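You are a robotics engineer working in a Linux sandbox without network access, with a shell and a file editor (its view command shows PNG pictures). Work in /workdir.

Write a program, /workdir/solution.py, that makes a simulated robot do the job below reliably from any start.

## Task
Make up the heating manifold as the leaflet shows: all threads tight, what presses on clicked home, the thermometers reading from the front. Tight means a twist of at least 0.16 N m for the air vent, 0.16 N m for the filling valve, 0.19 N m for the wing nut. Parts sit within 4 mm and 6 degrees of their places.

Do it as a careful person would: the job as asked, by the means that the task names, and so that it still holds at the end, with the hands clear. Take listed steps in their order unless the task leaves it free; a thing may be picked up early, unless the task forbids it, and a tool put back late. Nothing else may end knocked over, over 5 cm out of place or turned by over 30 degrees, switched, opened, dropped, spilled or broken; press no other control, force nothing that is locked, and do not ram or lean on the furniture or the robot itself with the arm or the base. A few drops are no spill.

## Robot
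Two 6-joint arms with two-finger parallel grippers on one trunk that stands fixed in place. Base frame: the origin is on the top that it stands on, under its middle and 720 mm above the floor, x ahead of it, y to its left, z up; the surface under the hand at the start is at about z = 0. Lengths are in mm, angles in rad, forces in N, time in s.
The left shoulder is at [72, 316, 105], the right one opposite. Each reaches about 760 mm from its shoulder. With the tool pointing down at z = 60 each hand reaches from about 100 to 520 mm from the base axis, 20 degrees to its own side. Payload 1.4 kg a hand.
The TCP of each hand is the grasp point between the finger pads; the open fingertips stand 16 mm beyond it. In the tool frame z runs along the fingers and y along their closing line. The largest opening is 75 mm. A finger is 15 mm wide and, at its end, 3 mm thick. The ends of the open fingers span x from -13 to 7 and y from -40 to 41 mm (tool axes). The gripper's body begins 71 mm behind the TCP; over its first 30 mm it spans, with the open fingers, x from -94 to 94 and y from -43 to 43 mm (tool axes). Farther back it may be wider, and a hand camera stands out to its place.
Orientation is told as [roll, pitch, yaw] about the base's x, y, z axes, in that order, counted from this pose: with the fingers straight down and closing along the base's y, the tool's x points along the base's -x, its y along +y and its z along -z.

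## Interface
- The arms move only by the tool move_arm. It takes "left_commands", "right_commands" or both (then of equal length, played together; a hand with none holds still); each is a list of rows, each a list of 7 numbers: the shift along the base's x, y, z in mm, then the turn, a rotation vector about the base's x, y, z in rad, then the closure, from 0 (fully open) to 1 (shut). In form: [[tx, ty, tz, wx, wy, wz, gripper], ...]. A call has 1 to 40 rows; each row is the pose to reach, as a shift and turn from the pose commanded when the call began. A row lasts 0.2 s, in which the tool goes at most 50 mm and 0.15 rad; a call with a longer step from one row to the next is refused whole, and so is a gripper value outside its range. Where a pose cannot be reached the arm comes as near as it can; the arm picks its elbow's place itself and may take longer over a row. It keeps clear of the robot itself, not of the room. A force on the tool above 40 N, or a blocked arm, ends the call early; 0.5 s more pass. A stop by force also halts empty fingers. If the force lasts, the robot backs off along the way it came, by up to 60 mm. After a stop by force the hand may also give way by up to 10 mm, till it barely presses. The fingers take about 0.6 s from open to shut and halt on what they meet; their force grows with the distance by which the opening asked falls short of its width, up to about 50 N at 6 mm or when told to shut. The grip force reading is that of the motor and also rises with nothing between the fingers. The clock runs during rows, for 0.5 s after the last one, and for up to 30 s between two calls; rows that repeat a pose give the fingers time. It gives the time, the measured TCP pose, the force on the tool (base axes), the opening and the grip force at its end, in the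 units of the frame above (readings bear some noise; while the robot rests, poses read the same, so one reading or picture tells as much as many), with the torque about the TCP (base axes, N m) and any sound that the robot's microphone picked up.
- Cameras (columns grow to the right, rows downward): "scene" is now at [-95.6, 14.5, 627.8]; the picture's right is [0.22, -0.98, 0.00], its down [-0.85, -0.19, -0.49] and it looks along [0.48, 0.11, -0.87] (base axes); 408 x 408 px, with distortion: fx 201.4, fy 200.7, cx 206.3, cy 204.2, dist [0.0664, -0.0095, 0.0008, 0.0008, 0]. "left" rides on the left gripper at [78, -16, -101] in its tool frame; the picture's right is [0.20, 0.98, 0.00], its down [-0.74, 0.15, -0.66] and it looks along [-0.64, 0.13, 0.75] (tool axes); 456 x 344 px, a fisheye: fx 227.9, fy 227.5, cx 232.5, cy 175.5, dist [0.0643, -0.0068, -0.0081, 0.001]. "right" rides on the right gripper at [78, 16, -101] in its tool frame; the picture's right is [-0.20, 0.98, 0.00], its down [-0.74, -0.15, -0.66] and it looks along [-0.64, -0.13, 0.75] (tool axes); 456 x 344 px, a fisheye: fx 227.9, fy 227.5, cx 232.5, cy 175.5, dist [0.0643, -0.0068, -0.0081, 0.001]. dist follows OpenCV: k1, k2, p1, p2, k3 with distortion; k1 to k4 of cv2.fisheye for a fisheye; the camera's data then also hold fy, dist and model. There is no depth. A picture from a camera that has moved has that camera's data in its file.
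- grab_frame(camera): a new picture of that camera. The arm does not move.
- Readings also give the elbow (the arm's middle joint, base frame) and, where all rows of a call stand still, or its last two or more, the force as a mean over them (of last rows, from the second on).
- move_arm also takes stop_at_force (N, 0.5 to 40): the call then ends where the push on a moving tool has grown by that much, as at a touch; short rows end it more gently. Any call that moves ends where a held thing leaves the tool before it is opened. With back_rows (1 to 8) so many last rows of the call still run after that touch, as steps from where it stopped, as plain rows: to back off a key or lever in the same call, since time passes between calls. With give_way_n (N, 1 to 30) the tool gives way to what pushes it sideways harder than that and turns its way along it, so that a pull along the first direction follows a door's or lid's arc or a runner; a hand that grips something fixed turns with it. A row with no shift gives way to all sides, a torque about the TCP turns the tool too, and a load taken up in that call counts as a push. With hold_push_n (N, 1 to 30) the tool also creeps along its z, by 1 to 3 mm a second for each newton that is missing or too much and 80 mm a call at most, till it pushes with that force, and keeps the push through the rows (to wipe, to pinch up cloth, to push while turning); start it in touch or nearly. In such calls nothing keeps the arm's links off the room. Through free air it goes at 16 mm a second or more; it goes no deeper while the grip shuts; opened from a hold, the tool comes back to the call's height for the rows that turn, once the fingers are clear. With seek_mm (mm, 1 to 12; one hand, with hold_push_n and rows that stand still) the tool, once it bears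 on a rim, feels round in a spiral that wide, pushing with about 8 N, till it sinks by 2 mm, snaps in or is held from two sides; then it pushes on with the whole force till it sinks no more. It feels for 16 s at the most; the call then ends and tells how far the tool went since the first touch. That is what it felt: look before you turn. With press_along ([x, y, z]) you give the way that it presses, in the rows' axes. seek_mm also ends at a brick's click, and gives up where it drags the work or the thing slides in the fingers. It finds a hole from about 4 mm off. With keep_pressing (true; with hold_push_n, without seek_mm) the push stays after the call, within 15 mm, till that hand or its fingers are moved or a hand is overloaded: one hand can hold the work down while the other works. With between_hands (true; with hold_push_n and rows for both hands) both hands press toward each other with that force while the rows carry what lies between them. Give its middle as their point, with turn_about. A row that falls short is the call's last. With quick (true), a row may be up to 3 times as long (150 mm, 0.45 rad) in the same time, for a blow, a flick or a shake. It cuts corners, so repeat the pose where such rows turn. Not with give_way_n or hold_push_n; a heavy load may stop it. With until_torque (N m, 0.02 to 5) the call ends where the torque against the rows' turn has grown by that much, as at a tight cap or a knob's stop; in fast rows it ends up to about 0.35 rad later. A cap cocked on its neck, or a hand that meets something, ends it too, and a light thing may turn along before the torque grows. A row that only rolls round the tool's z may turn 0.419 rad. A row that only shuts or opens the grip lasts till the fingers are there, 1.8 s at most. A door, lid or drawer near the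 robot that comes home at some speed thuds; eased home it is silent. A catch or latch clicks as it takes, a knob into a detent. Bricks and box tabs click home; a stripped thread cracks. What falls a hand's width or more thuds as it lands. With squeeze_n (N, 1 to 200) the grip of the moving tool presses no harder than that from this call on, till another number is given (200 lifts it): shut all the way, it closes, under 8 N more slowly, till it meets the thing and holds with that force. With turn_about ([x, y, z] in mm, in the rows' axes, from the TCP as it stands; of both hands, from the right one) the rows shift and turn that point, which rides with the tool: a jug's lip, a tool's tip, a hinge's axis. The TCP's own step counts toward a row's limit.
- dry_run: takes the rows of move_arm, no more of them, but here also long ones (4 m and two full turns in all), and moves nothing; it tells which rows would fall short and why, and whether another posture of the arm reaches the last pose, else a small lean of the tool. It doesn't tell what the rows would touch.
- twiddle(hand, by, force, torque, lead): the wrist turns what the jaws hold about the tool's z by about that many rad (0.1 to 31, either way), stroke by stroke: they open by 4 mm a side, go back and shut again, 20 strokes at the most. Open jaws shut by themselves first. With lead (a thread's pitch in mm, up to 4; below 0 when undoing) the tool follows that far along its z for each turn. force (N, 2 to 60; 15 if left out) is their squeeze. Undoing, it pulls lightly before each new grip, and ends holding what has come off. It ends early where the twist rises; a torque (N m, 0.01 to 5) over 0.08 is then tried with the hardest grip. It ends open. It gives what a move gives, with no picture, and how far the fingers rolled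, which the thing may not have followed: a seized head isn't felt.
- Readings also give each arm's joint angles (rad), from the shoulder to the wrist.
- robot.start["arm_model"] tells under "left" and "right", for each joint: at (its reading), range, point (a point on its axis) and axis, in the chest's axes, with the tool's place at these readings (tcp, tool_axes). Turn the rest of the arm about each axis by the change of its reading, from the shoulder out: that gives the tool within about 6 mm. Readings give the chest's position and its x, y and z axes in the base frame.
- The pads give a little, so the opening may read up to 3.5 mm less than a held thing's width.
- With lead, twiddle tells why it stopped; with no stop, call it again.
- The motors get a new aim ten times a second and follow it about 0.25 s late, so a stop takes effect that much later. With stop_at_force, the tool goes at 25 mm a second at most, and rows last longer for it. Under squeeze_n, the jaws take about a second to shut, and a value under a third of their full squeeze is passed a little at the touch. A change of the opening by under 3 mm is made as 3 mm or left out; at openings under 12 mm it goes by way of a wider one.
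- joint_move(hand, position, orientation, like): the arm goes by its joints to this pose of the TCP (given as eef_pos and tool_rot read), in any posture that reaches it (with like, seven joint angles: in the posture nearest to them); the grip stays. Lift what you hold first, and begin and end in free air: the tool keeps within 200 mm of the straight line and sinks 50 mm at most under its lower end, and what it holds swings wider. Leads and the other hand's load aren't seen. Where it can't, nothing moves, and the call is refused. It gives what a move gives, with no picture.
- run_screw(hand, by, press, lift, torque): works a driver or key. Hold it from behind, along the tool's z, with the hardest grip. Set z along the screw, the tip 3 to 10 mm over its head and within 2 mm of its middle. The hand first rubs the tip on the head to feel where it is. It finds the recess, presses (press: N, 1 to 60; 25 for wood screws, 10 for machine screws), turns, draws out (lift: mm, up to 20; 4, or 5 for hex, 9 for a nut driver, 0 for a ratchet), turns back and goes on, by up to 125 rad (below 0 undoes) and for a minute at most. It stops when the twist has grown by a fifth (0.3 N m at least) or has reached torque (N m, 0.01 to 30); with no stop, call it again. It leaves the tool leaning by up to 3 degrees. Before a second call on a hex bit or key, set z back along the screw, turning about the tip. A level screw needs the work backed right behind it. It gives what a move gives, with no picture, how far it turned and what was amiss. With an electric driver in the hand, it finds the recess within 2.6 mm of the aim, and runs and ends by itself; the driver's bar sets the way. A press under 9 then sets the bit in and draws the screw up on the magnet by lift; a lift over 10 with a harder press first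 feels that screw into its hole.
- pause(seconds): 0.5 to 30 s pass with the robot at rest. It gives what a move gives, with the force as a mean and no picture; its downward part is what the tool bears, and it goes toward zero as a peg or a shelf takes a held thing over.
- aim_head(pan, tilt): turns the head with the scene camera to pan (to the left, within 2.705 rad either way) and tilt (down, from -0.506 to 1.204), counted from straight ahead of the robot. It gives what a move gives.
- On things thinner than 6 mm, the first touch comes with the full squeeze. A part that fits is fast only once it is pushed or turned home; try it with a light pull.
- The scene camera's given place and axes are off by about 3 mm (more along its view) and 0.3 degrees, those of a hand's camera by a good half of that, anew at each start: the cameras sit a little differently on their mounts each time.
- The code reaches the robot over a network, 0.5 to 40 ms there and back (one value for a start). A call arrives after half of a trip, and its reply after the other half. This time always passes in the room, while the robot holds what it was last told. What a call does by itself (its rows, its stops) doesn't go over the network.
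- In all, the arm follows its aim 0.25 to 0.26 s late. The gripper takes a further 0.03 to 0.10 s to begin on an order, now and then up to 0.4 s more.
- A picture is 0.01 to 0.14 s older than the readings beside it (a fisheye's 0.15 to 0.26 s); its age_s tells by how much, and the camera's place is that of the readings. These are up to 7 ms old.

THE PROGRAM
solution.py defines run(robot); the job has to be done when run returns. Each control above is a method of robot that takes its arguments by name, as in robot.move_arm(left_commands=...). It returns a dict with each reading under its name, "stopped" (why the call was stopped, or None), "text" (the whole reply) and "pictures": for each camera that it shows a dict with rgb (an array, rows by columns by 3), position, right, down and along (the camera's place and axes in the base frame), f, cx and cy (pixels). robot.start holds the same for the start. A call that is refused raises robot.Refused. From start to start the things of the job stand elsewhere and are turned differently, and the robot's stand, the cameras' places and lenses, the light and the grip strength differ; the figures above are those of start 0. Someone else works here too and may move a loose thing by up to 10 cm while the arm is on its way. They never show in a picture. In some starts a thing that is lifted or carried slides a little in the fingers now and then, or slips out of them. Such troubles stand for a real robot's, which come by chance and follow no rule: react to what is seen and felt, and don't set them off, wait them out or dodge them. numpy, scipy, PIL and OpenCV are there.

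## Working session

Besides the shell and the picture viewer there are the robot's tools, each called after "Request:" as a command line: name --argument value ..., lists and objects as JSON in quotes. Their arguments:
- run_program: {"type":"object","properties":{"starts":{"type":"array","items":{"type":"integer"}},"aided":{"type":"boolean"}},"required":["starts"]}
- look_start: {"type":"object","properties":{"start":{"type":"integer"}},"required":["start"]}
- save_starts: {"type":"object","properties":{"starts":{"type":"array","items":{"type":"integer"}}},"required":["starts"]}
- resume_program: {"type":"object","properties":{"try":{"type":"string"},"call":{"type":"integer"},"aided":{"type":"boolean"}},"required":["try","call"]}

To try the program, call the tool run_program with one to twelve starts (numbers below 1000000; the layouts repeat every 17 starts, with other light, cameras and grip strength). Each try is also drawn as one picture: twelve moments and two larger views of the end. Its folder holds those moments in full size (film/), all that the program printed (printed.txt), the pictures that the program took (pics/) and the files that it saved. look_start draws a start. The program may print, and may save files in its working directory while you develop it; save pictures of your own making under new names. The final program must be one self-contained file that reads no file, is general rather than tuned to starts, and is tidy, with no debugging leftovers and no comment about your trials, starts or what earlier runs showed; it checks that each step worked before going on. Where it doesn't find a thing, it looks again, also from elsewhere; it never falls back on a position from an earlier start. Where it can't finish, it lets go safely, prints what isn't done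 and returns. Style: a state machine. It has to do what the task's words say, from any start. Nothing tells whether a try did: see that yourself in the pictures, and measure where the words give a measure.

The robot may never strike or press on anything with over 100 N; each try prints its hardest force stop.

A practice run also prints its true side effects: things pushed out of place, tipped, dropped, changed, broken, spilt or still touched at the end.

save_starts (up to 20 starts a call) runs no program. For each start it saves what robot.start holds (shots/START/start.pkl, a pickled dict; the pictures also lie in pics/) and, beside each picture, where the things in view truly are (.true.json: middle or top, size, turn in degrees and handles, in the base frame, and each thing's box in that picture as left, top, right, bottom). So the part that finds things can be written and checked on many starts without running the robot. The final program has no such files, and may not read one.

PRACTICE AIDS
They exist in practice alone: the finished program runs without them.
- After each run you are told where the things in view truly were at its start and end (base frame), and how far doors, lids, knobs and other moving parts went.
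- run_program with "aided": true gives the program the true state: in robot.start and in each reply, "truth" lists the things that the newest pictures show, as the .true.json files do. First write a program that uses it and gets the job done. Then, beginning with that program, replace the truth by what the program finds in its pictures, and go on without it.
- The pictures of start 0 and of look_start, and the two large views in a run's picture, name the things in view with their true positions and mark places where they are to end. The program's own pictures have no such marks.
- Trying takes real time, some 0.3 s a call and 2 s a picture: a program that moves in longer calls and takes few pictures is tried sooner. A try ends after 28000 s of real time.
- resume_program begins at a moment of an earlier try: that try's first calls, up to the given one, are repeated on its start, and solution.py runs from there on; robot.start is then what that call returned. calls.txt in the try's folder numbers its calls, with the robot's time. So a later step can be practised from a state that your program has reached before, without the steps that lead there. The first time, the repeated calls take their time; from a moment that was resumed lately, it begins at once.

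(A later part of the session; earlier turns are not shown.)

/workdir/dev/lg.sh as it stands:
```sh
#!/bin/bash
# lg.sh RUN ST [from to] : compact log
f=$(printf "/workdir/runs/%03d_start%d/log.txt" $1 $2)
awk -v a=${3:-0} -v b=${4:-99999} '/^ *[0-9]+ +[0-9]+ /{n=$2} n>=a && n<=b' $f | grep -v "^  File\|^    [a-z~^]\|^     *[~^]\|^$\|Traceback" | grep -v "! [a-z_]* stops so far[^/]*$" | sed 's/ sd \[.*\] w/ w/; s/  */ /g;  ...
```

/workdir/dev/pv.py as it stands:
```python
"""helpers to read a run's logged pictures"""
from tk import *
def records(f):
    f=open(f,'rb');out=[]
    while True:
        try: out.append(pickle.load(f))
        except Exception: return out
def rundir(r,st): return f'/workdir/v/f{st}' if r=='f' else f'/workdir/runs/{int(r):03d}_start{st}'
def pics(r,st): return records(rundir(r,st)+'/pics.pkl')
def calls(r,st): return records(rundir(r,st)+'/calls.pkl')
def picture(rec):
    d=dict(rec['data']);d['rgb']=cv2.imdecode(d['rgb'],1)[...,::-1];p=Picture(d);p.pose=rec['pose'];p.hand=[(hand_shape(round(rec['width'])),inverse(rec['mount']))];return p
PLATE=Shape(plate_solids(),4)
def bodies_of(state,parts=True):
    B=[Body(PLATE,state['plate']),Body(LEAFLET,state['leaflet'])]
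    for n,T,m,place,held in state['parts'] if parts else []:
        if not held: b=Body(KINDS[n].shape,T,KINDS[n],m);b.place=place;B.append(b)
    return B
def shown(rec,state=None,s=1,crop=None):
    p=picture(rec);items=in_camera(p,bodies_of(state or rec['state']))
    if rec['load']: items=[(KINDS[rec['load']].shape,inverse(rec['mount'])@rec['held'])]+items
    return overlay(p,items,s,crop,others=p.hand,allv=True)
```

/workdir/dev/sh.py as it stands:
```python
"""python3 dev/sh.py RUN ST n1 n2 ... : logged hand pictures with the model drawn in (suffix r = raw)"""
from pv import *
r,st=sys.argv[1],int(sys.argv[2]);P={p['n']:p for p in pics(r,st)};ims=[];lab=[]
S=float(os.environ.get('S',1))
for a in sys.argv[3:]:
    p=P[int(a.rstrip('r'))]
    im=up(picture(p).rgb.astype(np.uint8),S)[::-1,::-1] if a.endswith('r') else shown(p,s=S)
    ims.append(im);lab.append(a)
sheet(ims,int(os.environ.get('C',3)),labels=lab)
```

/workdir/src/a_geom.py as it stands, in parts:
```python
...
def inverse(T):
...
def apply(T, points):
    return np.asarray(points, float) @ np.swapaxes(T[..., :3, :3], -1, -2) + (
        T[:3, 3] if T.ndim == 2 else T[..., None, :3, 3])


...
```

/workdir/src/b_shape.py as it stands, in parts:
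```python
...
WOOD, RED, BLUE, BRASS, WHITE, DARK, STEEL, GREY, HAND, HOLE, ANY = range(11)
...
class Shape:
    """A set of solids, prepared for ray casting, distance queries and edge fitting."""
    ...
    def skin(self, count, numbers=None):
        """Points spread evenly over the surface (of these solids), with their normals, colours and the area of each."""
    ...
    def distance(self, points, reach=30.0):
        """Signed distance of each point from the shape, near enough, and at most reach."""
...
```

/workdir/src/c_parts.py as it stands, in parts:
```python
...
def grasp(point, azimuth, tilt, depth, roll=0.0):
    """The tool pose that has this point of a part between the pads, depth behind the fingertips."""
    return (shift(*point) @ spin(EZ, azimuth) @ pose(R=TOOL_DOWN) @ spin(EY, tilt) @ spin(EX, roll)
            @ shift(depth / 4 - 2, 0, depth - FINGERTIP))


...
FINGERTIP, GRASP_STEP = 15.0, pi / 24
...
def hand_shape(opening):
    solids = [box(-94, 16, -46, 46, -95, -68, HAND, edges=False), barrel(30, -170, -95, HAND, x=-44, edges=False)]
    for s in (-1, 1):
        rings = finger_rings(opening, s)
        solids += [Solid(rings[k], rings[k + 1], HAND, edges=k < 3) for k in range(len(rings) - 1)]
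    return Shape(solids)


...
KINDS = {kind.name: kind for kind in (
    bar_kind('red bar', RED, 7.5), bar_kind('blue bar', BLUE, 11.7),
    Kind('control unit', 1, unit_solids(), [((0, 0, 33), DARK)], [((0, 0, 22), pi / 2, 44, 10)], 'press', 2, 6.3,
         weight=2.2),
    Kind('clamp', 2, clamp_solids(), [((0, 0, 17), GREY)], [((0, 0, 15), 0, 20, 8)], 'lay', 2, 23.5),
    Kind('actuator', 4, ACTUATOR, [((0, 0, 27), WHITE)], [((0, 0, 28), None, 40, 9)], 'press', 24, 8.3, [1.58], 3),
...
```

Request:
run_program --starts '[0,1,2,3,5,7]'

```text
start 0: the program ran to its end; ended at 1336 s after 824 calls; force stops 0; side effects: none; picture: runs/016_start0/film.png
truly, at the start (base frame, mm): red-ended bar middle [202.0, 432.0, 26.0], turned -78.0 degrees; blue-ended bar middle [109.0, 13.0, 26.0], turned -93.0 degrees; clamp middle [449.0, -227.0, 9.0], turned 5.0 degrees; clamp middle [505.0, -210.0, 9.0], turned -170.0 degrees; control unit middle [576.0, 375.0, 17.0], turned -169.0 degrees; wing nut middle [279.0, -251.0, 9.0], turned 54.0 degrees; wing nut middle [351.0, -192.0, 9.0], turned -136.0 degrees; flow meter middle [394.0, 242.0, 28.0], turned -68.0 degrees; flow meter middle [304.0, 242.0, 28.0], turned -82.0 degrees; flow meter middle [455.0, 278.0, 28.0], turned -86.0 degrees; flow meter middle [380.0, 436.0, 28.0], turned -64.0 degrees; actuator middle [224.0, -174.0, 20.0], turned 118.0 degrees; actuator middle [557.0, -421.0, 20.0], turned -146.0 degrees; actuator middle [324.0, -416.0, 20.0], turned 114.0 degrees; actuator middle [420.0, -413.0, 20.0], turned 158.0 degrees; red thermometer middle [521.0, 276.0, 13.0], turned -65.0 degrees
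truly, at the end (base frame, mm): red-ended bar middle [171.0, 449.0, 26.0], turned -61.0 degrees; blue-ended bar middle [336.0, 57.0, 45.0], turned -90.0 degrees; clamp middle [131.0, -58.0, 9.0], turned -30.0 degrees; clamp middle [399.0, -70.0, 53.0], turned 90.0 degrees; control unit middle [514.0, 50.0, 21.0], turned 90.0 degrees; wing nut middle [279.0, -251.0, 9.0], turned 54.0 degrees; wing nut middle [351.0, -192.0, 9.0], turned -136.0 degrees; flow meter middle [302.0, 371.0, 28.0], turned -53.0 degrees; flow meter middle [228.0, 147.0, 28.0], turned -79.0 degrees; actuator middle [224.0, -174.0, 20.0], turned 118.0 degrees; actuator middle [557.0, -421.0, 20.0], turned -146.0 degrees; actuator middle [324.0, -416.0, 20.0], turned 114.0 degrees; actuator middle [420.0, -413.0, 20.0], turned 158.0 degrees; red thermometer middle [521.0, 276.0, 13.0], turned -65.0 degrees; blue thermometer middle [438.0, 350.0, 13.0], turned -89.0 degrees
done: control unit
trouble: the fingers did not close on the red bar as they should
trouble: the fingers did not close on the red bar as they should
trouble: the fingers did not close on the red bar as they should
trouble: the fingers did not close on the red bar as they should
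trouble: the fingers did not close on the red bar as they should
trouble: the left arm was stopped (stopped in row 9 (left hand): the held thing left the tool; the commanded pose is now the measured one)
trouble: the fingers did not close on the red bar as they should
trouble: the fingers did not close on the red bar as they should
trouble: the fingers did not close on the red bar as they should
trouble: the fingers did not close on the red bar as they should
done: blue bar
trouble: the clamp is not where it was
trouble: the clamp does not go onto its place
trouble: the clamp does not go onto its place
not done: red bar, right clamp, left clamp, right wing nut, left wing nut, flow meter 1, flow meter 2, flow meter 3, flow meter 4, actuator 1, actuator 2, actuator 3, actuator 4, red thermometer, blue thermometer, filling valve, air vent

start 1: the program ran to its end; ended at 1010 s after 578 calls; force stops 0; side effects: none; picture: runs/016_start1/film.png
truly, at the start (base frame, mm): red-ended bar middle [199.0, 191.0, 26.0], turned -84.0 degrees; blue-ended bar middle [167.0, -303.0, 26.0], turned -90.0 degrees; clamp middle [402.0, -315.0, 9.0], turned 14.0 degrees; clamp middle [534.0, -320.0, 9.0], turned -149.0 degrees; control unit middle [472.0, 420.0, 17.0], turned 51.0 degrees; wing nut middle [392.0, -484.0, 9.0], turned -39.0 degrees; wing nut middle [510.0, -559.0, 9.0], turned -44.0 degrees; flow meter middle [315.0, 196.0, 28.0], turned -117.0 degrees; flow meter middle [361.0, 249.0, 12.0], turned 3.0 degrees; flow meter middle [343.0, 305.0, 28.0], turned -98.0 degrees; flow meter middle [366.0, 375.0, 28.0], turned -80.0 degrees; actuator middle [246.0, -71.0, 20.0], turned -14.0 degrees; actuator middle [259.0, -228.0, 20.0],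 turned -67.0 degrees; actuator middle [324.0, -413.0, 25.0], turned -120.0 degrees; actuator middle [235.0, -410.0, 20.0], turned 88.0 degrees; red thermometer middle [412.0, 178.0, 13.0], turned -75.0 degrees
truly, at the end (base frame, mm): red-ended bar middle [460.0, -42.0, 49.0], turned -90.0 degrees; blue-ended bar middle [336.0, -44.0, 45.0], turned -90.0 degrees; clamp middle [374.0, -379.0, 9.0], turned 14.0 degrees; clamp middle [476.0, -401.0, 9.0], turned 180.0 degrees; control unit middle [472.0, 420.0, 17.0], turned 51.0 degrees; wing nut middle [392.0, -484.0, 9.0], turned -39.0 degrees; wing nut middle [510.0, -559.0, 9.0], turned -44.0 degrees; flow meter middle [501.0, 24.0, 40.0], turned -90.0 degrees; flow meter middle [361.0, 258.0, 13.0], turned 78.0 degrees; flow meter middle [501.0, -26.0, 40.0], turned 90.0 degrees; flow meter middle [511.0, -78.0, 17.0], turned 177.0 degrees; actuator middle [246.0, -71.0, 20.0], turned -14.0 degrees; actuator middle [259.0, -228.0, 20.0], turned -67.0 degrees; actuator middle [324.0, -413.0, 25.0], turned -120.0 degrees; actuator middle [235.0, -410.0, 20.0], turned 88.0 degrees; red thermometer middle [276.0, 393.0, 13.0], turned -88.0 degrees
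trouble: the clamp lies otherwise than thought
trouble: the fingers did not close on the red bar as they should
done: red bar
trouble: the right arm has no clear way
trouble: the right arm has no clear way
trouble: the right arm has no clear way
trouble: the right arm has no clear way
trouble: the right arm has no clear way
trouble: the right arm has no clear way
trouble: the right arm has no clear way
done: blue bar
done: flow meter 1
trouble: the left arm was stopped (it fell short)
trouble: the left arm was stopped (stopped in row 5 (left hand): the held thing left the tool; the commanded pose is now the measured one)
done: flow meter 2
not done: control unit, right clamp, left clamp, right wing nut, left wing nut, flow meter 3, flow meter 4, actuator 1, actuator 2, actuator 3, actuator 4, red thermometer, blue thermometer, filling valve, air vent

start 2: the program ran to its end; ended at 921 s after 547 calls; force stops 0; side effects: wj return bar on the floor; picture: runs/016_start2/film.png
truly, at the start (base frame, mm): red-ended bar middle [213.0, 182.0, 26.0], turned -90.0 degrees; blue-ended bar middle [178.0, -228.0, 26.0], turned 90.0 degrees; clamp middle [495.0, -423.0, 9.0], turned -93.0 degrees; clamp middle [239.0, -525.0, 9.0], turned 97.0 degrees; control unit middle [523.0, 273.0, 17.0], turned 165.0 degrees; wing nut middle [432.0, -369.0, 9.0], turned -11.0 degrees; wing nut middle [301.0, -413.0, 9.0], turned -28.0 degrees; flow meter middle [419.0, 183.0, 28.0], turned -86.0 degrees; flow meter middle [357.0, 187.0, 28.0], turned -102.0 degrees; flow meter middle [326.0, 282.0, 28.0], turned -120.0 degrees; flow meter middle [403.0, 361.0, 28.0], turned -79.0 degrees; actuator middle [480.0, -486.0, 20.0], turned 157.0 degrees;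 actuator middle [300.0, -266.0, 20.0], turned -108.0 degrees; actuator middle [424.0, -269.0, 20.0], turned -122.0 degrees; actuator middle [561.0, -513.0, 20.0], turned 169.0 degrees; red thermometer middle [477.0, 152.0, 13.0], turned -78.0 degrees
truly, at the end (base frame, mm): red-ended bar middle [447.0, -41.0, 45.0], turned -90.0 degrees; clamp middle [495.0, -423.0, 9.0], turned -93.0 degrees; clamp middle [239.0, -525.0, 9.0], turned 97.0 degrees; control unit middle [523.0, 273.0, 17.0], turned 165.0 degrees; wing nut middle [432.0, -369.0, 9.0], turned -11.0 degrees; wing nut middle [301.0, -413.0, 9.0], turned -28.0 degrees; flow meter middle [374.0, 499.0, 28.0], turned -72.0 degrees; flow meter middle [251.0, 447.0, 28.0], turned -74.0 degrees; flow meter middle [326.0, 282.0, 28.0], turned -120.0 degrees; flow meter middle [403.0, 361.0, 28.0], turned -79.0 degrees; actuator middle [480.0, -486.0, 20.0], turned 157.0 degrees; actuator middle [302.0, -316.0, 25.0], turned -108.0 degrees; actuator middle [377.0, -495.0, 25.0], turned -135.0 degrees; actuator middle [561.0, -513.0, 20.0], turned 169.0 degrees; red thermometer middle [302.0, 372.0, 13.0], turned -119.0 degrees; blue thermometer middle [404.0, 290.0, 13.0], turned -74.0 degrees
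done: red bar
trouble: the blue bar is not where it was
trouble: the blue bar is not where it was
trouble: the fingers did not close on the blue bar as they should
trouble: the fingers did not close on the blue bar as they should
trouble: the fingers did not close on the blue bar as they should
trouble: the fingers did not close on the blue bar as they should
trouble: the fingers did not close on the blue bar as they should
trouble: the fingers did not close on the blue bar as they should
trouble: the fingers did not close on the blue bar as they should
trouble: the fingers did not close on the blue bar as they should
not done: control unit, blue bar, right clamp, left clamp, right wing nut, left wing nut, flow meter 1, flow meter 2, flow meter 3, flow meter 4, actuator 1, actuator 2, actuator 3, actuator 4, red thermometer, blue thermometer, filling valve, air vent

start 3: the program ran to its end; ended at 1181 s after 685 calls; force stops 0; side effects: none; picture: runs/016_start3/film.png
truly, at the start (base frame, mm): red-ended bar middle [204.0, 232.0, 26.0], turned -100.0 degrees; blue-ended bar middle [156.0, -184.0, 26.0], turned -91.0 degrees; clamp middle [588.0, -498.0, 9.0], turned 87.0 degrees; clamp middle [470.0, -274.0, 9.0], turned 1.0 degrees; control unit middle [453.0, 379.0, 17.0], turned -9.0 degrees; wing nut middle [409.0, -220.0, 9.0], turned 142.0 degrees; wing nut middle [360.0, -403.0, 9.0], turned 37.0 degrees; flow meter middle [429.0, 289.0, 28.0], turned -122.0 degrees; flow meter middle [301.0, 193.0, 28.0], turned -113.0 degrees; flow meter middle [331.0, 309.0, 28.0], turned -82.0 degrees; flow meter middle [335.0, 382.0, 12.0], turned -3.0 degrees; actuator middle [287.0, -280.0, 20.0], turned -81.0 degrees; actuator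 middle [379.0, -508.0, 20.0], turned 139.0 degrees; actuator middle [406.0, -318.0, 20.0], turned 47.0 degrees; actuator middle [528.0, -388.0, 20.0], turned 155.0 degrees; red thermometer middle [529.0, 201.0, 13.0], turned -125.0 degrees
truly, at the end (base frame, mm): red-ended bar middle [451.0, 4.0, 45.0], turned -90.0 degrees; blue-ended bar middle [340.0, 5.0, 45.0], turned -90.0 degrees; clamp middle [403.0, 116.0, 56.0], turned 90.0 degrees; clamp middle [403.0, -124.0, 56.0], turned -91.0 degrees; control unit middle [518.0, -3.0, 21.0], turned -90.0 degrees; wing nut middle [222.0, -74.0, 12.0], turned 128.0 degrees; flow meter middle [429.0, 289.0, 28.0], turned -122.0 degrees; flow meter middle [448.0, 472.0, 28.0], turned -85.0 degrees; flow meter middle [331.0, 309.0, 28.0], turned -82.0 degrees; flow meter middle [335.0, 382.0, 13.0], turned -3.0 degrees; actuator middle [287.0, -280.0, 20.0], turned -81.0 degrees; actuator middle [379.0, -508.0, 20.0], turned 139.0 degrees; actuator middle [408.0, -320.0, 20.0], turned -33.0 degrees; actuator middle [528.0, -388.0, 20.0], turned 155.0 degrees; red thermometer middle [529.0, 201.0, 13.0], turned -125.0 degrees; blue thermometer middle [528.0, 294.0, 13.0], turned -71.0 degrees
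trouble: the red thermometer lies otherwise than thought
trouble: the left arm was stopped (stopped in row 4 (left hand): the held thing left the tool; the commanded pose is now the measured one)
done: control unit
done: red bar
done: blue bar
done: right clamp
done: left clamp
trouble: the wing nut is not where it was
trouble: the wing nut is not where it was
trouble: the fingers did not close on the wing nut as they should
not done: right wing nut, left wing nut, flow meter 1, flow meter 2, flow meter 3, flow meter 4, actuator 1, actuator 2, actuator 3, actuator 4, red thermometer, blue thermometer, filling valve, air vent

start 5: the program ran to its end; ended at 937 s after 558 calls; force stops 0; side effects: none; picture: runs/016_start5/film.png
truly, at the start (base frame, mm): red-ended bar middle [196.0, 439.0, 26.0], turned 92.0 degrees; blue-ended bar middle [179.0, -19.0, 26.0], turned -79.0 degrees; clamp middle [452.0, -119.0, 9.0], turned 110.0 degrees; clamp middle [610.0, -212.0, 9.0], turned 173.0 degrees; control unit middle [596.0, 456.0, 17.0], turned 104.0 degrees; wing nut middle [298.0, -52.0, 9.0], turned 64.0 degrees; wing nut middle [299.0, -249.0, 9.0], turned -108.0 degrees; flow meter middle [331.0, 386.0, 28.0], turned -79.0 degrees; flow meter middle [279.0, 335.0, 28.0], turned -93.0 degrees; flow meter middle [360.0, 438.0, 28.0], turned -127.0 degrees; flow meter middle [401.0, 536.0, 12.0], turned 141.0 degrees; actuator middle [478.0, -263.0, 20.0], turned 103.0 degrees; actuator middle [309.0, -127.0, 20.0], turned -93.0 degrees; actuator middle [374.0, -317.0, 20.0], turned -76.0 degrees; actuator middle [481.0, -366.0, 20.0], turned 7.0 degrees; red thermometer middle [434.0, 361.0, 13.0], turned -83.0 degrees
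truly, at the end (base frame, mm): red-ended bar middle [446.0, 156.0, 45.0], turned -90.0 degrees; blue-ended bar middle [336.0, 156.0, 45.0], turned -90.0 degrees; clamp middle [452.0, -119.0, 9.0], turned 110.0 degrees; clamp middle [610.0, -212.0, 9.0], turned 173.0 degrees; control unit middle [596.0, 456.0, 17.0], turned 104.0 degrees; wing nut middle [251.0, 76.0, 12.0], turned 32.0 degrees; wing nut middle [299.0, -249.0, 9.0], turned -108.0 degrees; flow meter middle [455.0, 222.0, 86.0], turned -14.0 degrees; flow meter middle [455.0, 122.0, 86.0], turned -100.0 degrees; flow meter middle [455.0, 172.0, 86.0], turned 134.0 degrees; flow meter middle [455.0, 72.0, 86.0], turned 45.0 degrees; actuator middle [478.0, -263.0, 20.0], turned 103.0 degrees; actuator middle [345.0, 222.0, 83.0], turned 137.0 degrees; actuator middle [227.0, -130.0, 25.0], turned -180.0 degrees; actuator middle [481.0, -366.0, 20.0], turned 7.0 degrees; red thermometer middle [302.0, 543.0, 13.0], turned -89.0 degrees
done: red bar
done: blue bar
done: flow meter 1
done: flow meter 2
done: flow meter 3
trouble: the flow meter lies otherwise than thought
done: flow meter 4
done: actuator 1
not done: control unit, right clamp, left clamp, right wing nut, left wing nut, actuator 2, actuator 3, actuator 4, red thermometer, blue thermometer, filling valve, air vent

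start 7: the program ran to its end; ended at 932 s after 578 calls; force stops 0; side effects: none; picture: runs/016_start7/film.png
truly, at the start (base frame, mm): red-ended bar middle [199.0, 193.0, 26.0], turned 85.0 degrees; blue-ended bar middle [237.0, -244.0, 26.0], turned -86.0 degrees; clamp middle [415.0, -340.0, 9.0], turned 0.0 degrees; clamp middle [501.0, -397.0, 9.0], turned -176.0 degrees; control unit middle [578.0, 298.0, 17.0], turned 120.0 degrees; wing nut middle [453.0, -561.0, 9.0], turned 85.0 degrees; wing nut middle [603.0, -279.0, 9.0], turned 42.0 degrees; flow meter middle [322.0, 187.0, 28.0], turned -103.0 degrees; flow meter middle [298.0, 281.0, 28.0], turned -71.0 degrees; flow meter middle [338.0, 356.0, 28.0], turned -87.0 degrees; flow meter middle [357.0, 435.0, 12.0], turned 53.0 degrees; actuator middle [343.0, -253.0, 20.0], turned 32.0 degrees; actuator middle [358.0, -339.0, 20.0], turned -13.0 degrees; actuator middle [150.0, -494.0, 20.0], turned -59.0 degrees; actuator middle [334.0, -538.0, 20.0], turned 105.0 degrees; red thermometer middle [519.0, 195.0, 13.0], turned -71.0 degrees
truly, at the end (base frame, mm): red-ended bar middle [446.0, -41.0, 45.0], turned -90.0 degrees; blue-ended bar middle [353.0, -61.0, 45.0], turned 90.0 degrees; clamp middle [428.0, -402.0, 9.0], turned 0.0 degrees; clamp middle [501.0, -397.0, 9.0], turned -176.0 degrees; control unit middle [578.0, 298.0, 17.0], turned 120.0 degrees; wing nut middle [453.0, -561.0, 9.0], turned 85.0 degrees; wing nut middle [603.0, -279.0, 9.0], turned 42.0 degrees; flow meter middle [447.0, 423.0, 28.0], turned -83.0 degrees; flow meter middle [298.0, 281.0, 28.0], turned -71.0 degrees; flow meter middle [338.0, 356.0, 28.0], turned -87.0 degrees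; flow meter middle [348.0, 442.0, 13.0], turned 129.0 degrees; actuator middle [358.0, -339.0, 20.0], turned -13.0 degrees; actuator middle [334.0, -538.0, 20.0], turned 105.0 degrees; red thermometer middle [454.0, 110.0, 74.0], turned -89.0 degrees; blue thermometer middle [345.0, 107.0, 74.0], turned -92.0 degrees; air vent middle [577.0, 414.0, 16.0], turned 115.0 degrees
trouble: the fingers did not close on the actuator as they should
done: red bar
done: blue bar
trouble: the red thermometer lies otherwise than thought
done: red thermometer
trouble: the blue thermometer lies otherwise than thought
not done: control unit, right clamp, left clamp, right wing nut, left wing nut, flow meter 1, flow meter 2, flow meter 3, flow meter 4, actuator 1, actuator 2, actuator 3, actuator 4, blue thermometer, filling valve, air vent
```

```bash
cd /workdir; W=150 dev/lg.sh 16 0 | grep -v "STATE\|checkpoint" | sed -n 1,110p
```

```text
 218 116 missing []
 218 116 missing []
 218 116 missing []
 218 116 missing []
 218 116 SURVEYED bar(209,428)0.42 bar(114,4)0.76 unit(575,381)0.92 clamp(447,-220)0.91 clamp(505,-205)0.80 actua(224,-171)0.94 actua(326,-413)0.78 ac
 218 116 SKIP ('flow', 'actuator', 'thermo', 'valve', 'vent')
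 218 116 CLEAR clamp [447 -220 8.53] 4.16
 255 121 remeasure clamp q .961 first .961 hidden False n 116 moved [-0.0 -0.5 -2.3|-.003 .010 .004]
 255 121 remeasure wing nut q .792 first .792 hidden False n 36 moved [-2.5 0.4 -0.2|-.020 -.032 -.035]
 255 121 remeasure clamp q .954 first .954 hidden False n 91.1 moved [2.0 -3.4 -1.8|-.004 -.001 .002]
 257 123 remeasure clamp q .854 first .854 hidden False n 102 moved [0.2 -1.1 0.2|-.007 -.000 -.008]
 262 126 grip clamp above .049 off [0.9 -0.1 0.1|-.005 -.003 -.002] width 19.2 of 20 loose False
 264 128 hold clamp sup .858 first .858 n 87.1 moved [.137 .072 .092 .003 .032 .006] w 19.2
 266 131 hold clamp sup .908 first .908 n 87.1 moved [-0.1 -0.1 0.4|.001 -.001 .001] w 19.2
 272 134 set down clamp miss [2.2 -2.6 -0.0|.002 -.004 -.012] above 2.53 F 2.33 lean 0
 276 137 remeasure wing nut q .677 first .677 hidden False n 35.9 moved [-0.8 2.1 -0.7|-.024 .004 .012]
 276 137 remeasure clamp q .946 first .946 hidden False n 99.1 moved [0.3 -0.6 -1.8|-.003 .005 .009]
 276 137 CLEAR clamp [505 -206 6.22] 4.44
 278 140 remeasure clamp q .929 first .929 hidden False n 103 moved [-0.5 -0.8 -0.3|-.004 -.003 -.001]
 280 142 remeasure clamp q 0.75 first 0.75 hidden False n 109 moved [-0.3 -0.6 0.1|-.005 -.004 -.008]
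 284 144 grip clamp above .487 off [0.3 0.2 0.5|.003 .016 -.002] width 19.2 of 20 loose False
 286 146 hold clamp sup .934 first .934 n 77.8 moved [-.102 .178 .156 .001 .012 .001] w 19.2
 288 149 hold clamp sup .985 first .985 n 98.6 moved [0.1 0.1 -0.5|-.000 -.012 -.002] w 19.2
 292 151 set down clamp miss [1.8 -1.7 -0.0|-.009 .006 -.014] above 1.34 F -0.09 lean 0
 296 154 remeasure clamp q .963 first .963 hidden False n 69.6 moved [-0.2 0.4 -0.6|-.002 .003 -.001]
 296 154 remeasure clamp q .952 first .952 hidden False n 109 moved [1.0 0.3 -2.2|-.001 .004 .002]
 296 154 CLEAR flow meter [302 246 28.1] 4.44
 305 159 remeasure flow meter q .956 first .956 hidden False n 38.5 moved [3.4 -2.8 -2.0|-.001 -.011 .001]
 305 159 remeasure flow meter q .925 first .925 hidden False n 58.1 moved [1.6 -1.1 -2.1|-.003 -.013 -.034]
 307 161 remeasure flow meter q .927 first .927 hidden False n 60.8 moved [-0.5 0.5 0.5|.003 -.003 -.004]
 312 164 grip flow meter above .203 off [-0.8 -1.1 0.2|.009 -.002 .018] width 26.5 of 28 loose False
 314 166 hold flow meter sup 1 first 1 n 30.4 moved [0.2 0.2 0.3|.005 -.001 .000] w 26.5
 316 169 hold flow meter sup 1 first 1 n 37 moved [-0.1 0.2 0.4|-.001 .004 -.000] w 26.5
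 322 172 set down flow meter miss [0.7 -0.1 -0.0|.010 .004 .002] above .161 F 0.73 lean 0
 325 175 remeasure flow meter q .929 first .929 hidden False n 52.9 moved [-0.1 -1.6 -2.4|-.001 -.011 .033]
 325 175 CLEAR flow meter [395 245 26.1] 4.5
 329 178 remeasure flow meter q .893 first .893 hidden True n 16 moved [-2.5 -0.3 -0.3|.001 -.000 .012]
 329 178 remeasure flow meter q .982 first .982 hidden False n 53.6 moved [-1.8 0.1 -0.6|-.001 -.003 -.019]
 331 180 remeasure flow meter q .912 first .912 hidden False n 64 moved [-0.6 -0.8 0.6|.002 -.004 .024]
 336 183 grip flow meter above -1.24 off [-0.2 -0.0 -1.2|-.006 -.009 -.014] width 26.8 of 28 loose False
 338 185 hold flow meter sup 1 first 1 n 38.8 moved [0.3 0.2 0.1|.001 .002 -.000] w 26.8
 340 188 hold flow meter sup 1 first 1 n 38.9 moved [.081 .035 -.066 -0 -0 -0] w 26.8
 344 190 set down flow meter miss [3.7 -0.5 -0.0|-.001 -.004 .001] above .664 F 0.2 lean 0
 348 193 remeasure red bar q .639 first .639 hidden True n 150 moved [-1.6 -0.7 -0.6|-.004 .010 .004]
 348 193 remeasure flow meter q 0 first 0 hidden True n 4.4 moved [0.2 -1.0 -0.0|.000 .000 -.003]
 348 193 remeasure flow meter q .905 first .905 hidden False n 53 moved [-0.1 0.1 -2.2|.001 -.006 -.053]
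 348 193 CLEAR flow meter [454 281 27.8] 4.71
 351 196 remeasure red thermometer q .906 first .906 hidden False n 46.9 moved [-0.7 1.1 0.4|.002 -.000 -.037]
 351 196 dial .176 turn 2.13
 351 196 remeasure blue thermometer q .804 first .804 hidden False n 42.6 moved [0.9 -0.3 -0.1|-.001 .000 -.011]
 351 196 dial .586 turn 0.07
 351 196 remeasure flow meter q .941 first .941 hidden False n 52.1 moved [0.9 3.4 -1.7|.004 -.012 .027]
 354 198 remeasure flow meter q .951 first .951 hidden False n 67.6 moved [-0.5 -0.7 0.1|.003 -.002 .036]
 361 202 grip flow meter above -.253 off [-0.6 1.2 -0.2|.013 -.005 -.014] width 27 of 28 loose False
 363 204 hold flow meter sup .982 first .982 n 36.4 moved [0.8 0.2 -0.6|.013 .004 -.000] w 27
 366 207 hold flow meter sup .989 first .989 n 39.2 moved [0.1 -0.1 -0.3|.001 -.003 -.000] w 27
 374 211 set down flow meter miss [-0.8 0.8 -0.0|-.001 -.002 -.019] above .413 F 1.07 lean 0
 378 214 remeasure red bar q .432 first .432 hidden True n 132 moved [0.1 0.5 0.3|-.003 .004 -.002]
 378 214 remeasure flow meter q .946 first .946 hidden False n 53.1 moved [0.8 -0.8 -2.1|.006 -.010 -.039]
 378 214 PLAN control unit [575 381 16.5] merit .923 left cost 1.09 final True tilt .393
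 381 217 remeasure control unit q .941 first .941 hidden False n 262 moved [-0.7 0.3 0.5|-.008 -.008 .003]
 384 219 remeasure control unit q .909 first .909 hidden False n 211 moved [-1.1 -1.0 -0.1|-.000 .006 -.004]
 392 224 grip control unit above 2.65 off [0.5 2.3 2.7|.011 .002 -.010] width 43.4 of 44 loose False
 394 226 hold control unit sup .983 first .983 n 167 moved [0.3 -0.2 -0.6|.009 .001 -.005] w 43.4
 399 229 hold control unit sup .963 first .963 n 143 moved [.123 .112 -.053 -.002 .002 .001] w 43.4
 399 229 manifold sup .911 n 341 off [0.8 0.6 0.1|-.004 -.000 .006]
 399 229 SEEN [0.0 -1.4 29.9|-.014 -.043 .009] view -1.39
 402 231 hold control unit sup .954 first .954 n 156 moved [-.025 .044 -.009 -.002 -0 .001] w 43.4
 402 231 manifold sup .878 n 318 off [0.2 -0.2 -0.5|-.006 .002 .005]
 402 231 SEEN [-0.5 -0.9 22.9|-.008 -.034 .007] view -1.39
 407 234 steered [-0.4 0.7 -0.0|-.011 .018 -.002] from [3.1 -0.5 -0.0|-.008 .003 -.007]
 410 236 lowered [0.9 -0.4 3.5|.007 -.016 .002] F -0.36
 410 237 hold control unit sup .908 first .908 n 118 moved [0.3 -0.0 -0.2|.001 .001 .000] w 43.4
 410 237 manifold sup .909 n 295 off [0.3 -1.0 -0.8|-.007 .001 .005]
 410 237 SEEN [-0.3 0.5 3.7|.010 -.013 .001] view -1.41
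 412 238 press 8 F 7.15 z 4.85 
 413 239 press 11 F 10.5 z 3.78 
 415 240 press 14 F 13.3 z 2.91 
 416 241 press 17 F 15.6 z 1.27 
 417 242 ! move_arm heard: snap
 417 242 press 20 F 19.8 z -1.63 snap
 419 244 hold control unit sup .896 first .896 n 116 moved [-0.1 -0.2 -0.2|.006 -.002 -.001] w 43.4
 419 244 manifold sup .909 n 293 off [-1.2 -0.4 -1.0|-.002 .004 .003]
 419 244 SEEN [-0.2 0.5 1.6|.004 -.009 -.001] view -1.41
 423 247 manifold sup .951 n 543 off [0.5 -0.8 0.1|-.003 -.004 .004]
 423 247 seated control unit sup .937 n 173 off [-1.3 0.5 1.0|.000 .040 -.002]
 423 247 DONE control unit
 423 247 PLAN red bar [208 428 25.5] merit .421 left cost 3.72 final True tilt .136
 428 250 remeasure flow meter q 0 first 0 hidden True n 5.43 moved [0.5 -1.4 0.0|-.000 .000 .006]
 428 250 remeasure flow meter q .951 first .951 hidden False n 46.4 moved [-0.1 0.6 0.1|-.004 -.006 -.028]
 428 250 remeasure red bar q .527 first .527 hidden False n 198 moved [-1.5 -0.6 -1.9|-.006 .000 .007]
 431 252 remeasure red bar q .487 first .487 hidden False n 160 moved [0.5 -0.8 -0.4|-.007 .011 -.008]
 436 255 grip red bar above .919 off [0.0 0.9 0.9|.007 -.015 .013] width 44.8 of 36 loose False
 440 257 TROUBLE the fingers did not close on the red bar as they should
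 440 257 PLAN red bar [208 427 23.2] merit .421 left cost 6.24 final False tilt 0.51
 448 261 remeasure flow meter q .906 first .906 hidden True n 20.8 moved [-0.1 1.9 0.9|.007 -.005 .006]
 448 261 remeasure flow meter q .752 first .752 hidden False n 33.4 moved [0.1 6.6 -1.0|.003 .007 -.014]
 448 261 remeasure red bar q .525 first .525 hidden False n 242 moved [2.4 0.9 3.1|.019 -.019 .011]
 450 263 remeasure red bar q .192 first .192 hidden False n 165 moved [0.0 0.9 -0.0|.006 -.021 .003]
 456 266 grip red bar above .001 off [0.1 -1.1 -0.0|-.023 -.005 -.001] width 35.9 of 36 loose False
 459 268 hold red bar sup .472 first .472 n 103 moved [0.1 -0.1 0.5|-.006 -.016 -.006] w 35.9
 462 271 hold red bar sup .586 first .586 n 127 moved [-0.1 -0.3 0.6|.006 .006 -.002] w 35.9
 470 274 set down red bar miss [0.2 -0.8 -0.0|-.011 .012 .007] above .824 F -5.64 lean 0
 474 277 remeasure red bar q 0.63 first 0.63 hidden False n 271 moved [0.6 0.3 0.3|.006 -.007 -.010]
 474 277 PLAN red bar [180 451 26.1] merit .421 left cost 2.45 final True tilt .129
 482 281 remeasure red bar q .529 first .529 hidden False n 201 moved [-0.5 -1.2 -3.6|-.023 -.002 .001]
 485 283 remeasure red bar q .437 first .437 hidden False n 150 moved [-1.1 -0.4 0.5|-.003 .012 -.001]
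 490 286 grip red bar above .916 off [-1.1 0.7 1.1|.027 -.020 -.003] width 44.5 of 36 loose False
 494 288 TROUBLE the fingers did not close on the red bar as they should
 494 288 PLAN red bar [178 450 23] merit .421 left cost 5.53 final True tilt .147
```

```bash
cd /workdir && S=1.3 C=3 python3 dev/sh.py 16 0 250 252 252r 263 283 283r; for s in 0 1 2 3 5 7; do echo "== $s"; dev/lg.sh 16 $s | grep "grip [a-z]* bar\|PLAN [a-z]* bar" | cut -c1-130 | head -12; done
```

```text
== 0
 423 247 PLAN red bar [208 428 25.5] merit .421 left cost 3.72 final True tilt .136
 436 255 grip red bar above .919 off [0.0 0.9 0.9|.007 -.015 .013] width 44.8 of 36 loose False
 440 257 PLAN red bar [208 427 23.2] merit .421 left cost 6.24 final False tilt 0.51
 456 266 grip red bar above .001 off [0.1 -1.1 -0.0|-.023 -.005 -.001] width 35.9 of 36 loose False
 474 277 PLAN red bar [180 451 26.1] merit .421 left cost 2.45 final True tilt .129
 490 286 grip red bar above .916 off [-1.1 0.7 1.1|.027 -.020 -.003] width 44.5 of 36 loose False
 494 288 PLAN red bar [178 450 23] merit .421 left cost 5.53 final True tilt .147
 503 296 grip red bar above .768 off [-0.0 1.7 0.8|.022 -.017 -.008] width 44.6 of 36 loose False
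 507 298 PLAN red bar [179 449 22.7] merit .421 left cost 5.93 final False tilt .511
 523 307 grip red bar above 0.38 off [-0.8 -0.2 0.9|-.007 -.005 -.012] width 35.9 of 36 loose False
 539 317 PLAN red bar [177 449 25.9] merit .421 left cost 2.42 final True tilt .131
 556 326 grip red bar above 1.34 off [-1.1 0.9 1.5|.018 -.034 .006] width 44.6 of 36 loose False
== 1
 335 171 PLAN red bar [210 188 26.4] merit 0.5 right cost 1.41 final True tilt .525
 357 183 grip red bar above 1.13 off [1.2 -2.3 0.6|-.019 -.007 .012] width 44.7 of 36 loose False
 360 185 PLAN red bar [213 189 23.8] merit 0.5 left cost 1.43 final True tilt .507
 382 196 grip red bar above -4.04 off [-3.3 1.1 -2.7|-.040 -.044 .015] width 36.3 of 36 loose False
 413 217 PLAN blue bar [179 -309 25.9] merit .472 right cost 2 final True tilt .262
 418 224 PLAN blue bar [179 -309 25.9] merit .472 right cost 2.07 final True tilt .393
 418 229 PLAN blue bar [179 -309 25.9] merit .472 right cost 3.26 final True tilt .131
 418 234 PLAN blue bar [179 -309 25.9] merit .472 right cost 6.24 final False tilt .393
 418 239 PLAN blue bar [179 -309 25.9] merit .472 right cost 6.35 final False tilt .262
 418 244 PLAN blue bar [179 -309 25.9] merit .472 right cost 6.96 final False tilt .524
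 418 249 PLAN blue bar [179 -309 25.9] merit .472 right cost 7.62 final False tilt .131
 418 254 PLAN blue bar [179 -309 25.9] merit .472 right cost 13.9 final False tilt 0.3
== 2
 417 215 PLAN red bar [221 173 25.9] merit .498 left cost 1.32 final True tilt .524
 428 222 grip red bar above 1.45 off [0.5 0.4 1.3|.057 .028 -.011] width 36.1 of 36 loose False
 491 265 PLAN blue bar [169 -219 25.9] merit .421 left cost 7.01 final False tilt .524
 502 273 grip blue bar above .967 off [0.3 2.8 0.9|-.006 .005 -.010] width 35.8 of 36 loose False
 527 285 PLAN blue bar [131 550 25.9] merit .421 left cost 1.54 final True tilt .393
 535 289 NO PLAN blue bar []
 657 372 PLAN blue bar [344 -278 25.9] merit .124 right cost 1.48 final True tilt .393
 662 375 NO PLAN blue bar []
 772 454 PLAN blue bar [344 -278 25.9] merit .052 right cost 1.48 final True tilt .524
 786 463 grip blue bar above 1.22 off [2.1 0.5 0.2|.004 -.007 -.011] width 0 of 36 loose False
 789 465 PLAN blue bar [344 -278 25.9] merit .052 right cost 4.48 final True tilt .524
 800 474 grip blue bar above .862 off [2.1 0.1 -0.2|.011 -.008 .016] width 0 of 36 loose False
== 3
 430 243 PLAN red bar [217 228 26.5] merit .515 left cost 1.38 final True tilt .521
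 440 250 grip red bar above -7.45 off [-4.6 3.2 -6.2|-.073 -.011 .034] width 36.2 of 36 loose False
 497 290 PLAN blue bar [169 -191 25.9] merit .476 left cost 1.41 final True tilt .393
 510 299 grip blue bar above -4.55 off [-1.3 2.7 -4.4|-.020 .010 -.006] width 35.9 of 36 loose False
== 5
 371 204 PLAN red bar [188 450 25.4] merit 0.38 left cost 1.43 final True tilt .526
 387 213 grip red bar above .792 off [-0.0 0.8 1.2|.053 -.056 -.016] width 36.2 of 36 loose False
 413 230 PLAN blue bar [194 -22.9 25.9] merit .566 right cost 1.39 final True tilt .524
 431 240 grip blue bar above .739 off [0.3 1.1 0.6|-.005 .010 -.004] width 35.8 of 36 loose False
== 7
 368 188 PLAN red bar [191 205 25.9] merit .438 left cost 6.55 final False tilt .262
 381 196 grip red bar above -4.83 off [-2.7 2.7 -4.4|-.057 -.030 .006] width 36.4 of 36 loose False
 407 209 PLAN red bar [133 505 29.1] merit .438 left cost 1.4 final True tilt .519
 422 218 grip red bar above -.439 off [-0.3 -0.2 -0.3|.006 -.015 .008] width 35.6 of 36 loose False
 487 262 PLAN blue bar [247 -249 25.4] merit .437 right cost 1.42 final True tilt .263
 505 272 grip blue bar above .712 off [-1.1 0.0 1.0|.021 -.018 -.003] width 36 of 36 loose False
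```

View /workdir/v/a.png

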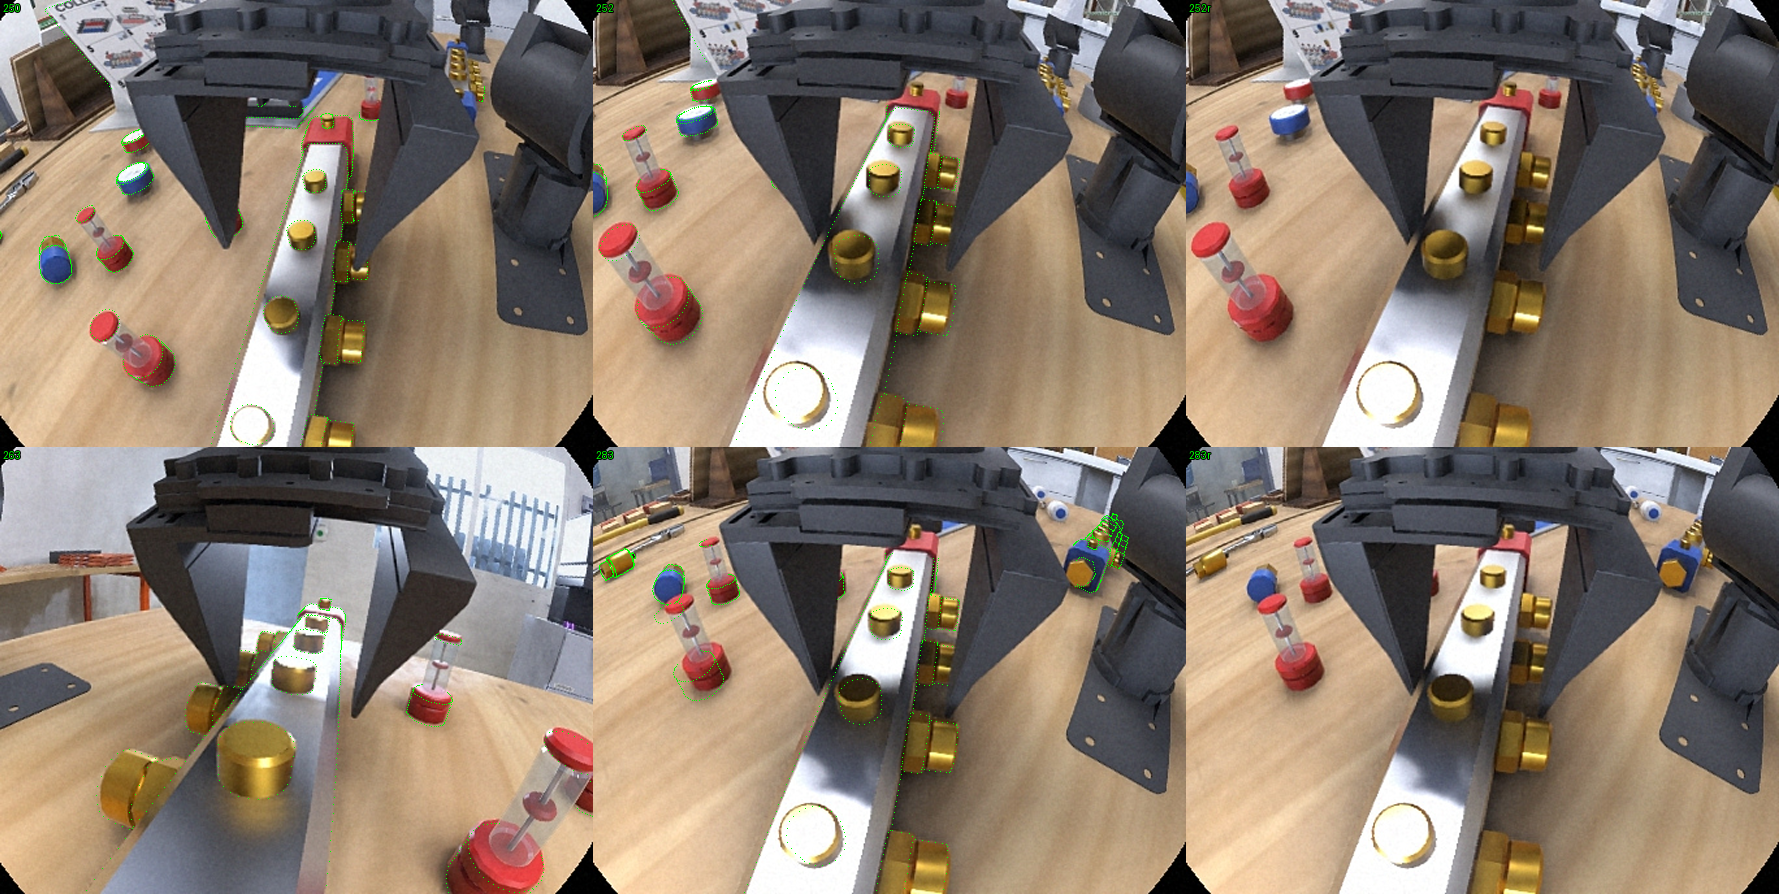

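```bash
cd /workdir/dev && cat > t44.py <<'E'
from pv import *
k=KINDS['red bar']
def pts(w):
    return np.vstack([hand_shape(w).skin(3000,list(range(2,10)))[0]])
P=pts(46);P=P[P[:,2]>-45]
out=Shape(k.shape.solids[5:-1]);hexes=Shape([s for s in k.shape.solids if s.colour==BRASS and s.low[:,0].max()<-17])
print('tilts in use',sorted({round(float(np.arctan2(G[1,2],-G[2,2])*np.sign(G[1,0]+1e-9)),2) for G,l in zip(k.grasps,k.loose) if not l}))
for z,depth in((21,8),(25,8),(27,8)):
  for t in range(-5,6):
    c=[hexes.distance(apply(grasp((0,y,z),pi/2,t*GRASP_STEP,depth),P)).min() for y in np.arange(-10,10.1,1)]
    G=grasp((0,0,z),pi/2,t*GRASP_STEP,depth)
    print(z,'tilt %.2f'%(t*GRASP_STEP),'toolx',G[:3,0].round(2),'clear at 0: %.1f best %.1f at y=%d'%(c[10],max(c),np.argmax(c)-10))
for st,n in((0,252),(0,263),(0,283),(1,179),(1,191)):
    r=[p for p in pics(16,st) if p['n']<=n][-1];T=r['pose']@inverse(r['mount']);b=[p[1] for p in r['state']['parts'] if p[0]=='red bar'][0]
    G=inverse(b)@T;print(st,r['n'],'tool x up component %.2f'%G[2,0])
E
python3 t44.py
```

```text
tilts in use [-0.65, -0.52, -0.39, -0.26, -0.13]
21 tilt -0.65 toolx [-0.   -0.79 -0.61] clear at 0: 1.0 best 2.6 at y=2
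21 tilt -0.52 toolx [-0.   -0.87 -0.5 ] clear at 0: 3.0 best 3.1 at y=1
21 tilt -0.39 toolx [-0.   -0.92 -0.38] clear at 0: 2.5 best 3.0 at y=-1
21 tilt -0.26 toolx [-0.   -0.97 -0.26] clear at 0: 0.8 best 2.7 at y=-2
21 tilt -0.13 toolx [-0.   -0.99 -0.13] clear at 0: -0.3 best 2.6 at y=-4
21 tilt 0.00 toolx [-0. -1.  0.] clear at 0: -1.9 best 1.4 at y=-6
21 tilt 0.13 toolx [-0.   -0.99  0.13] clear at 0: -2.4 best 0.3 at y=-6
21 tilt 0.26 toolx [-0.   -0.97  0.26] clear at 0: -2.4 best -1.7 at y=-8
21 tilt 0.39 toolx [-0.   -0.92  0.38] clear at 0: -2.7 best -2.4 at y=-5
21 tilt 0.52 toolx [-0.   -0.87  0.5 ] clear at 0: -2.9 best -2.9 at y=9
21 tilt 0.65 toolx [-0.   -0.79  0.61] clear at 0: -4.0 best -3.7 at y=-1
25 tilt -0.65 toolx [-0.   -0.79 -0.61] clear at 0: 3.2 best 4.4 at y=2
25 tilt -0.52 toolx [-0.   -0.87 -0.5 ] clear at 0: 4.3 best 4.3 at y=0
25 tilt -0.39 toolx [-0.   -0.92 -0.38] clear at 0: 3.5 best 4.5 at y=-1
25 tilt -0.26 toolx [-0.   -0.97 -0.26] clear at 0: 3.1 best 4.4 at y=-2
25 tilt -0.13 toolx [-0.   -0.99 -0.13] clear at 0: 2.1 best 3.6 at y=-3
25 tilt 0.00 toolx [-0. -1.  0.] clear at 0: 0.3 best 3.0 at y=-4
25 tilt 0.13 toolx [-0.   -0.99  0.13] clear at 0: -1.1 best 1.8 at y=-5
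25 tilt 0.26 toolx [-0.   -0.97  0.26] clear at 0: -2.4 best 0.5 at y=-6
25 tilt 0.39 toolx [-0.   -0.92  0.38] clear at 0: -2.4 best -1.7 at y=-8
25 tilt 0.52 toolx [-0.   -0.87  0.5 ] clear at 0: -2.7 best -2.4 at y=-5
25 tilt 0.65 toolx [-0.   -0.79  0.61] clear at 0: -2.9 best -2.9 at y=7
27 tilt -0.65 toolx [-0.   -0.79 -0.61] clear at 0: 4.1 best 4.8 at y=1
27 tilt -0.52 toolx [-0.   -0.87 -0.5 ] clear at 0: 5.3 best 5.3 at y=0
27 tilt -0.39 toolx [-0.   -0.92 -0.38] clear at 0: 4.3 best 4.9 at y=-1
27 tilt -0.26 toolx [-0.   -0.97 -0.26] clear at 0: 3.4 best 5.1 at y=-2
27 tilt -0.13 toolx [-0.   -0.99 -0.13] clear at 0: 3.0 best 4.8 at y=-2
27 tilt 0.00 toolx [-0. -1.  0.] clear at 0: 2.0 best 3.5 at y=-3
27 tilt 0.13 toolx [-0.   -0.99  0.13] clear at 0: 0.2 best 2.7 at y=-4
27 tilt 0.26 toolx [-0.   -0.97  0.26] clear at 0: -1.3 best 1.3 at y=-5
27 tilt 0.39 toolx [-0.   -0.92  0.38] clear at 0: -2.4 best -0.6 at y=-6
27 tilt 0.52 toolx [-0.   -0.87  0.5 ] clear at 0: -2.4 best -2.2 at y=-9
27 tilt 0.65 toolx [-0.   -0.79  0.61] clear at 0: -2.9 best -2.7 at y=-3
0 252 tool x up component -0.13
0 263 tool x up component -0.50
0 283 tool x up component -0.10
1 178 tool x up component -0.49
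1 190 tool x up component -0.49
```

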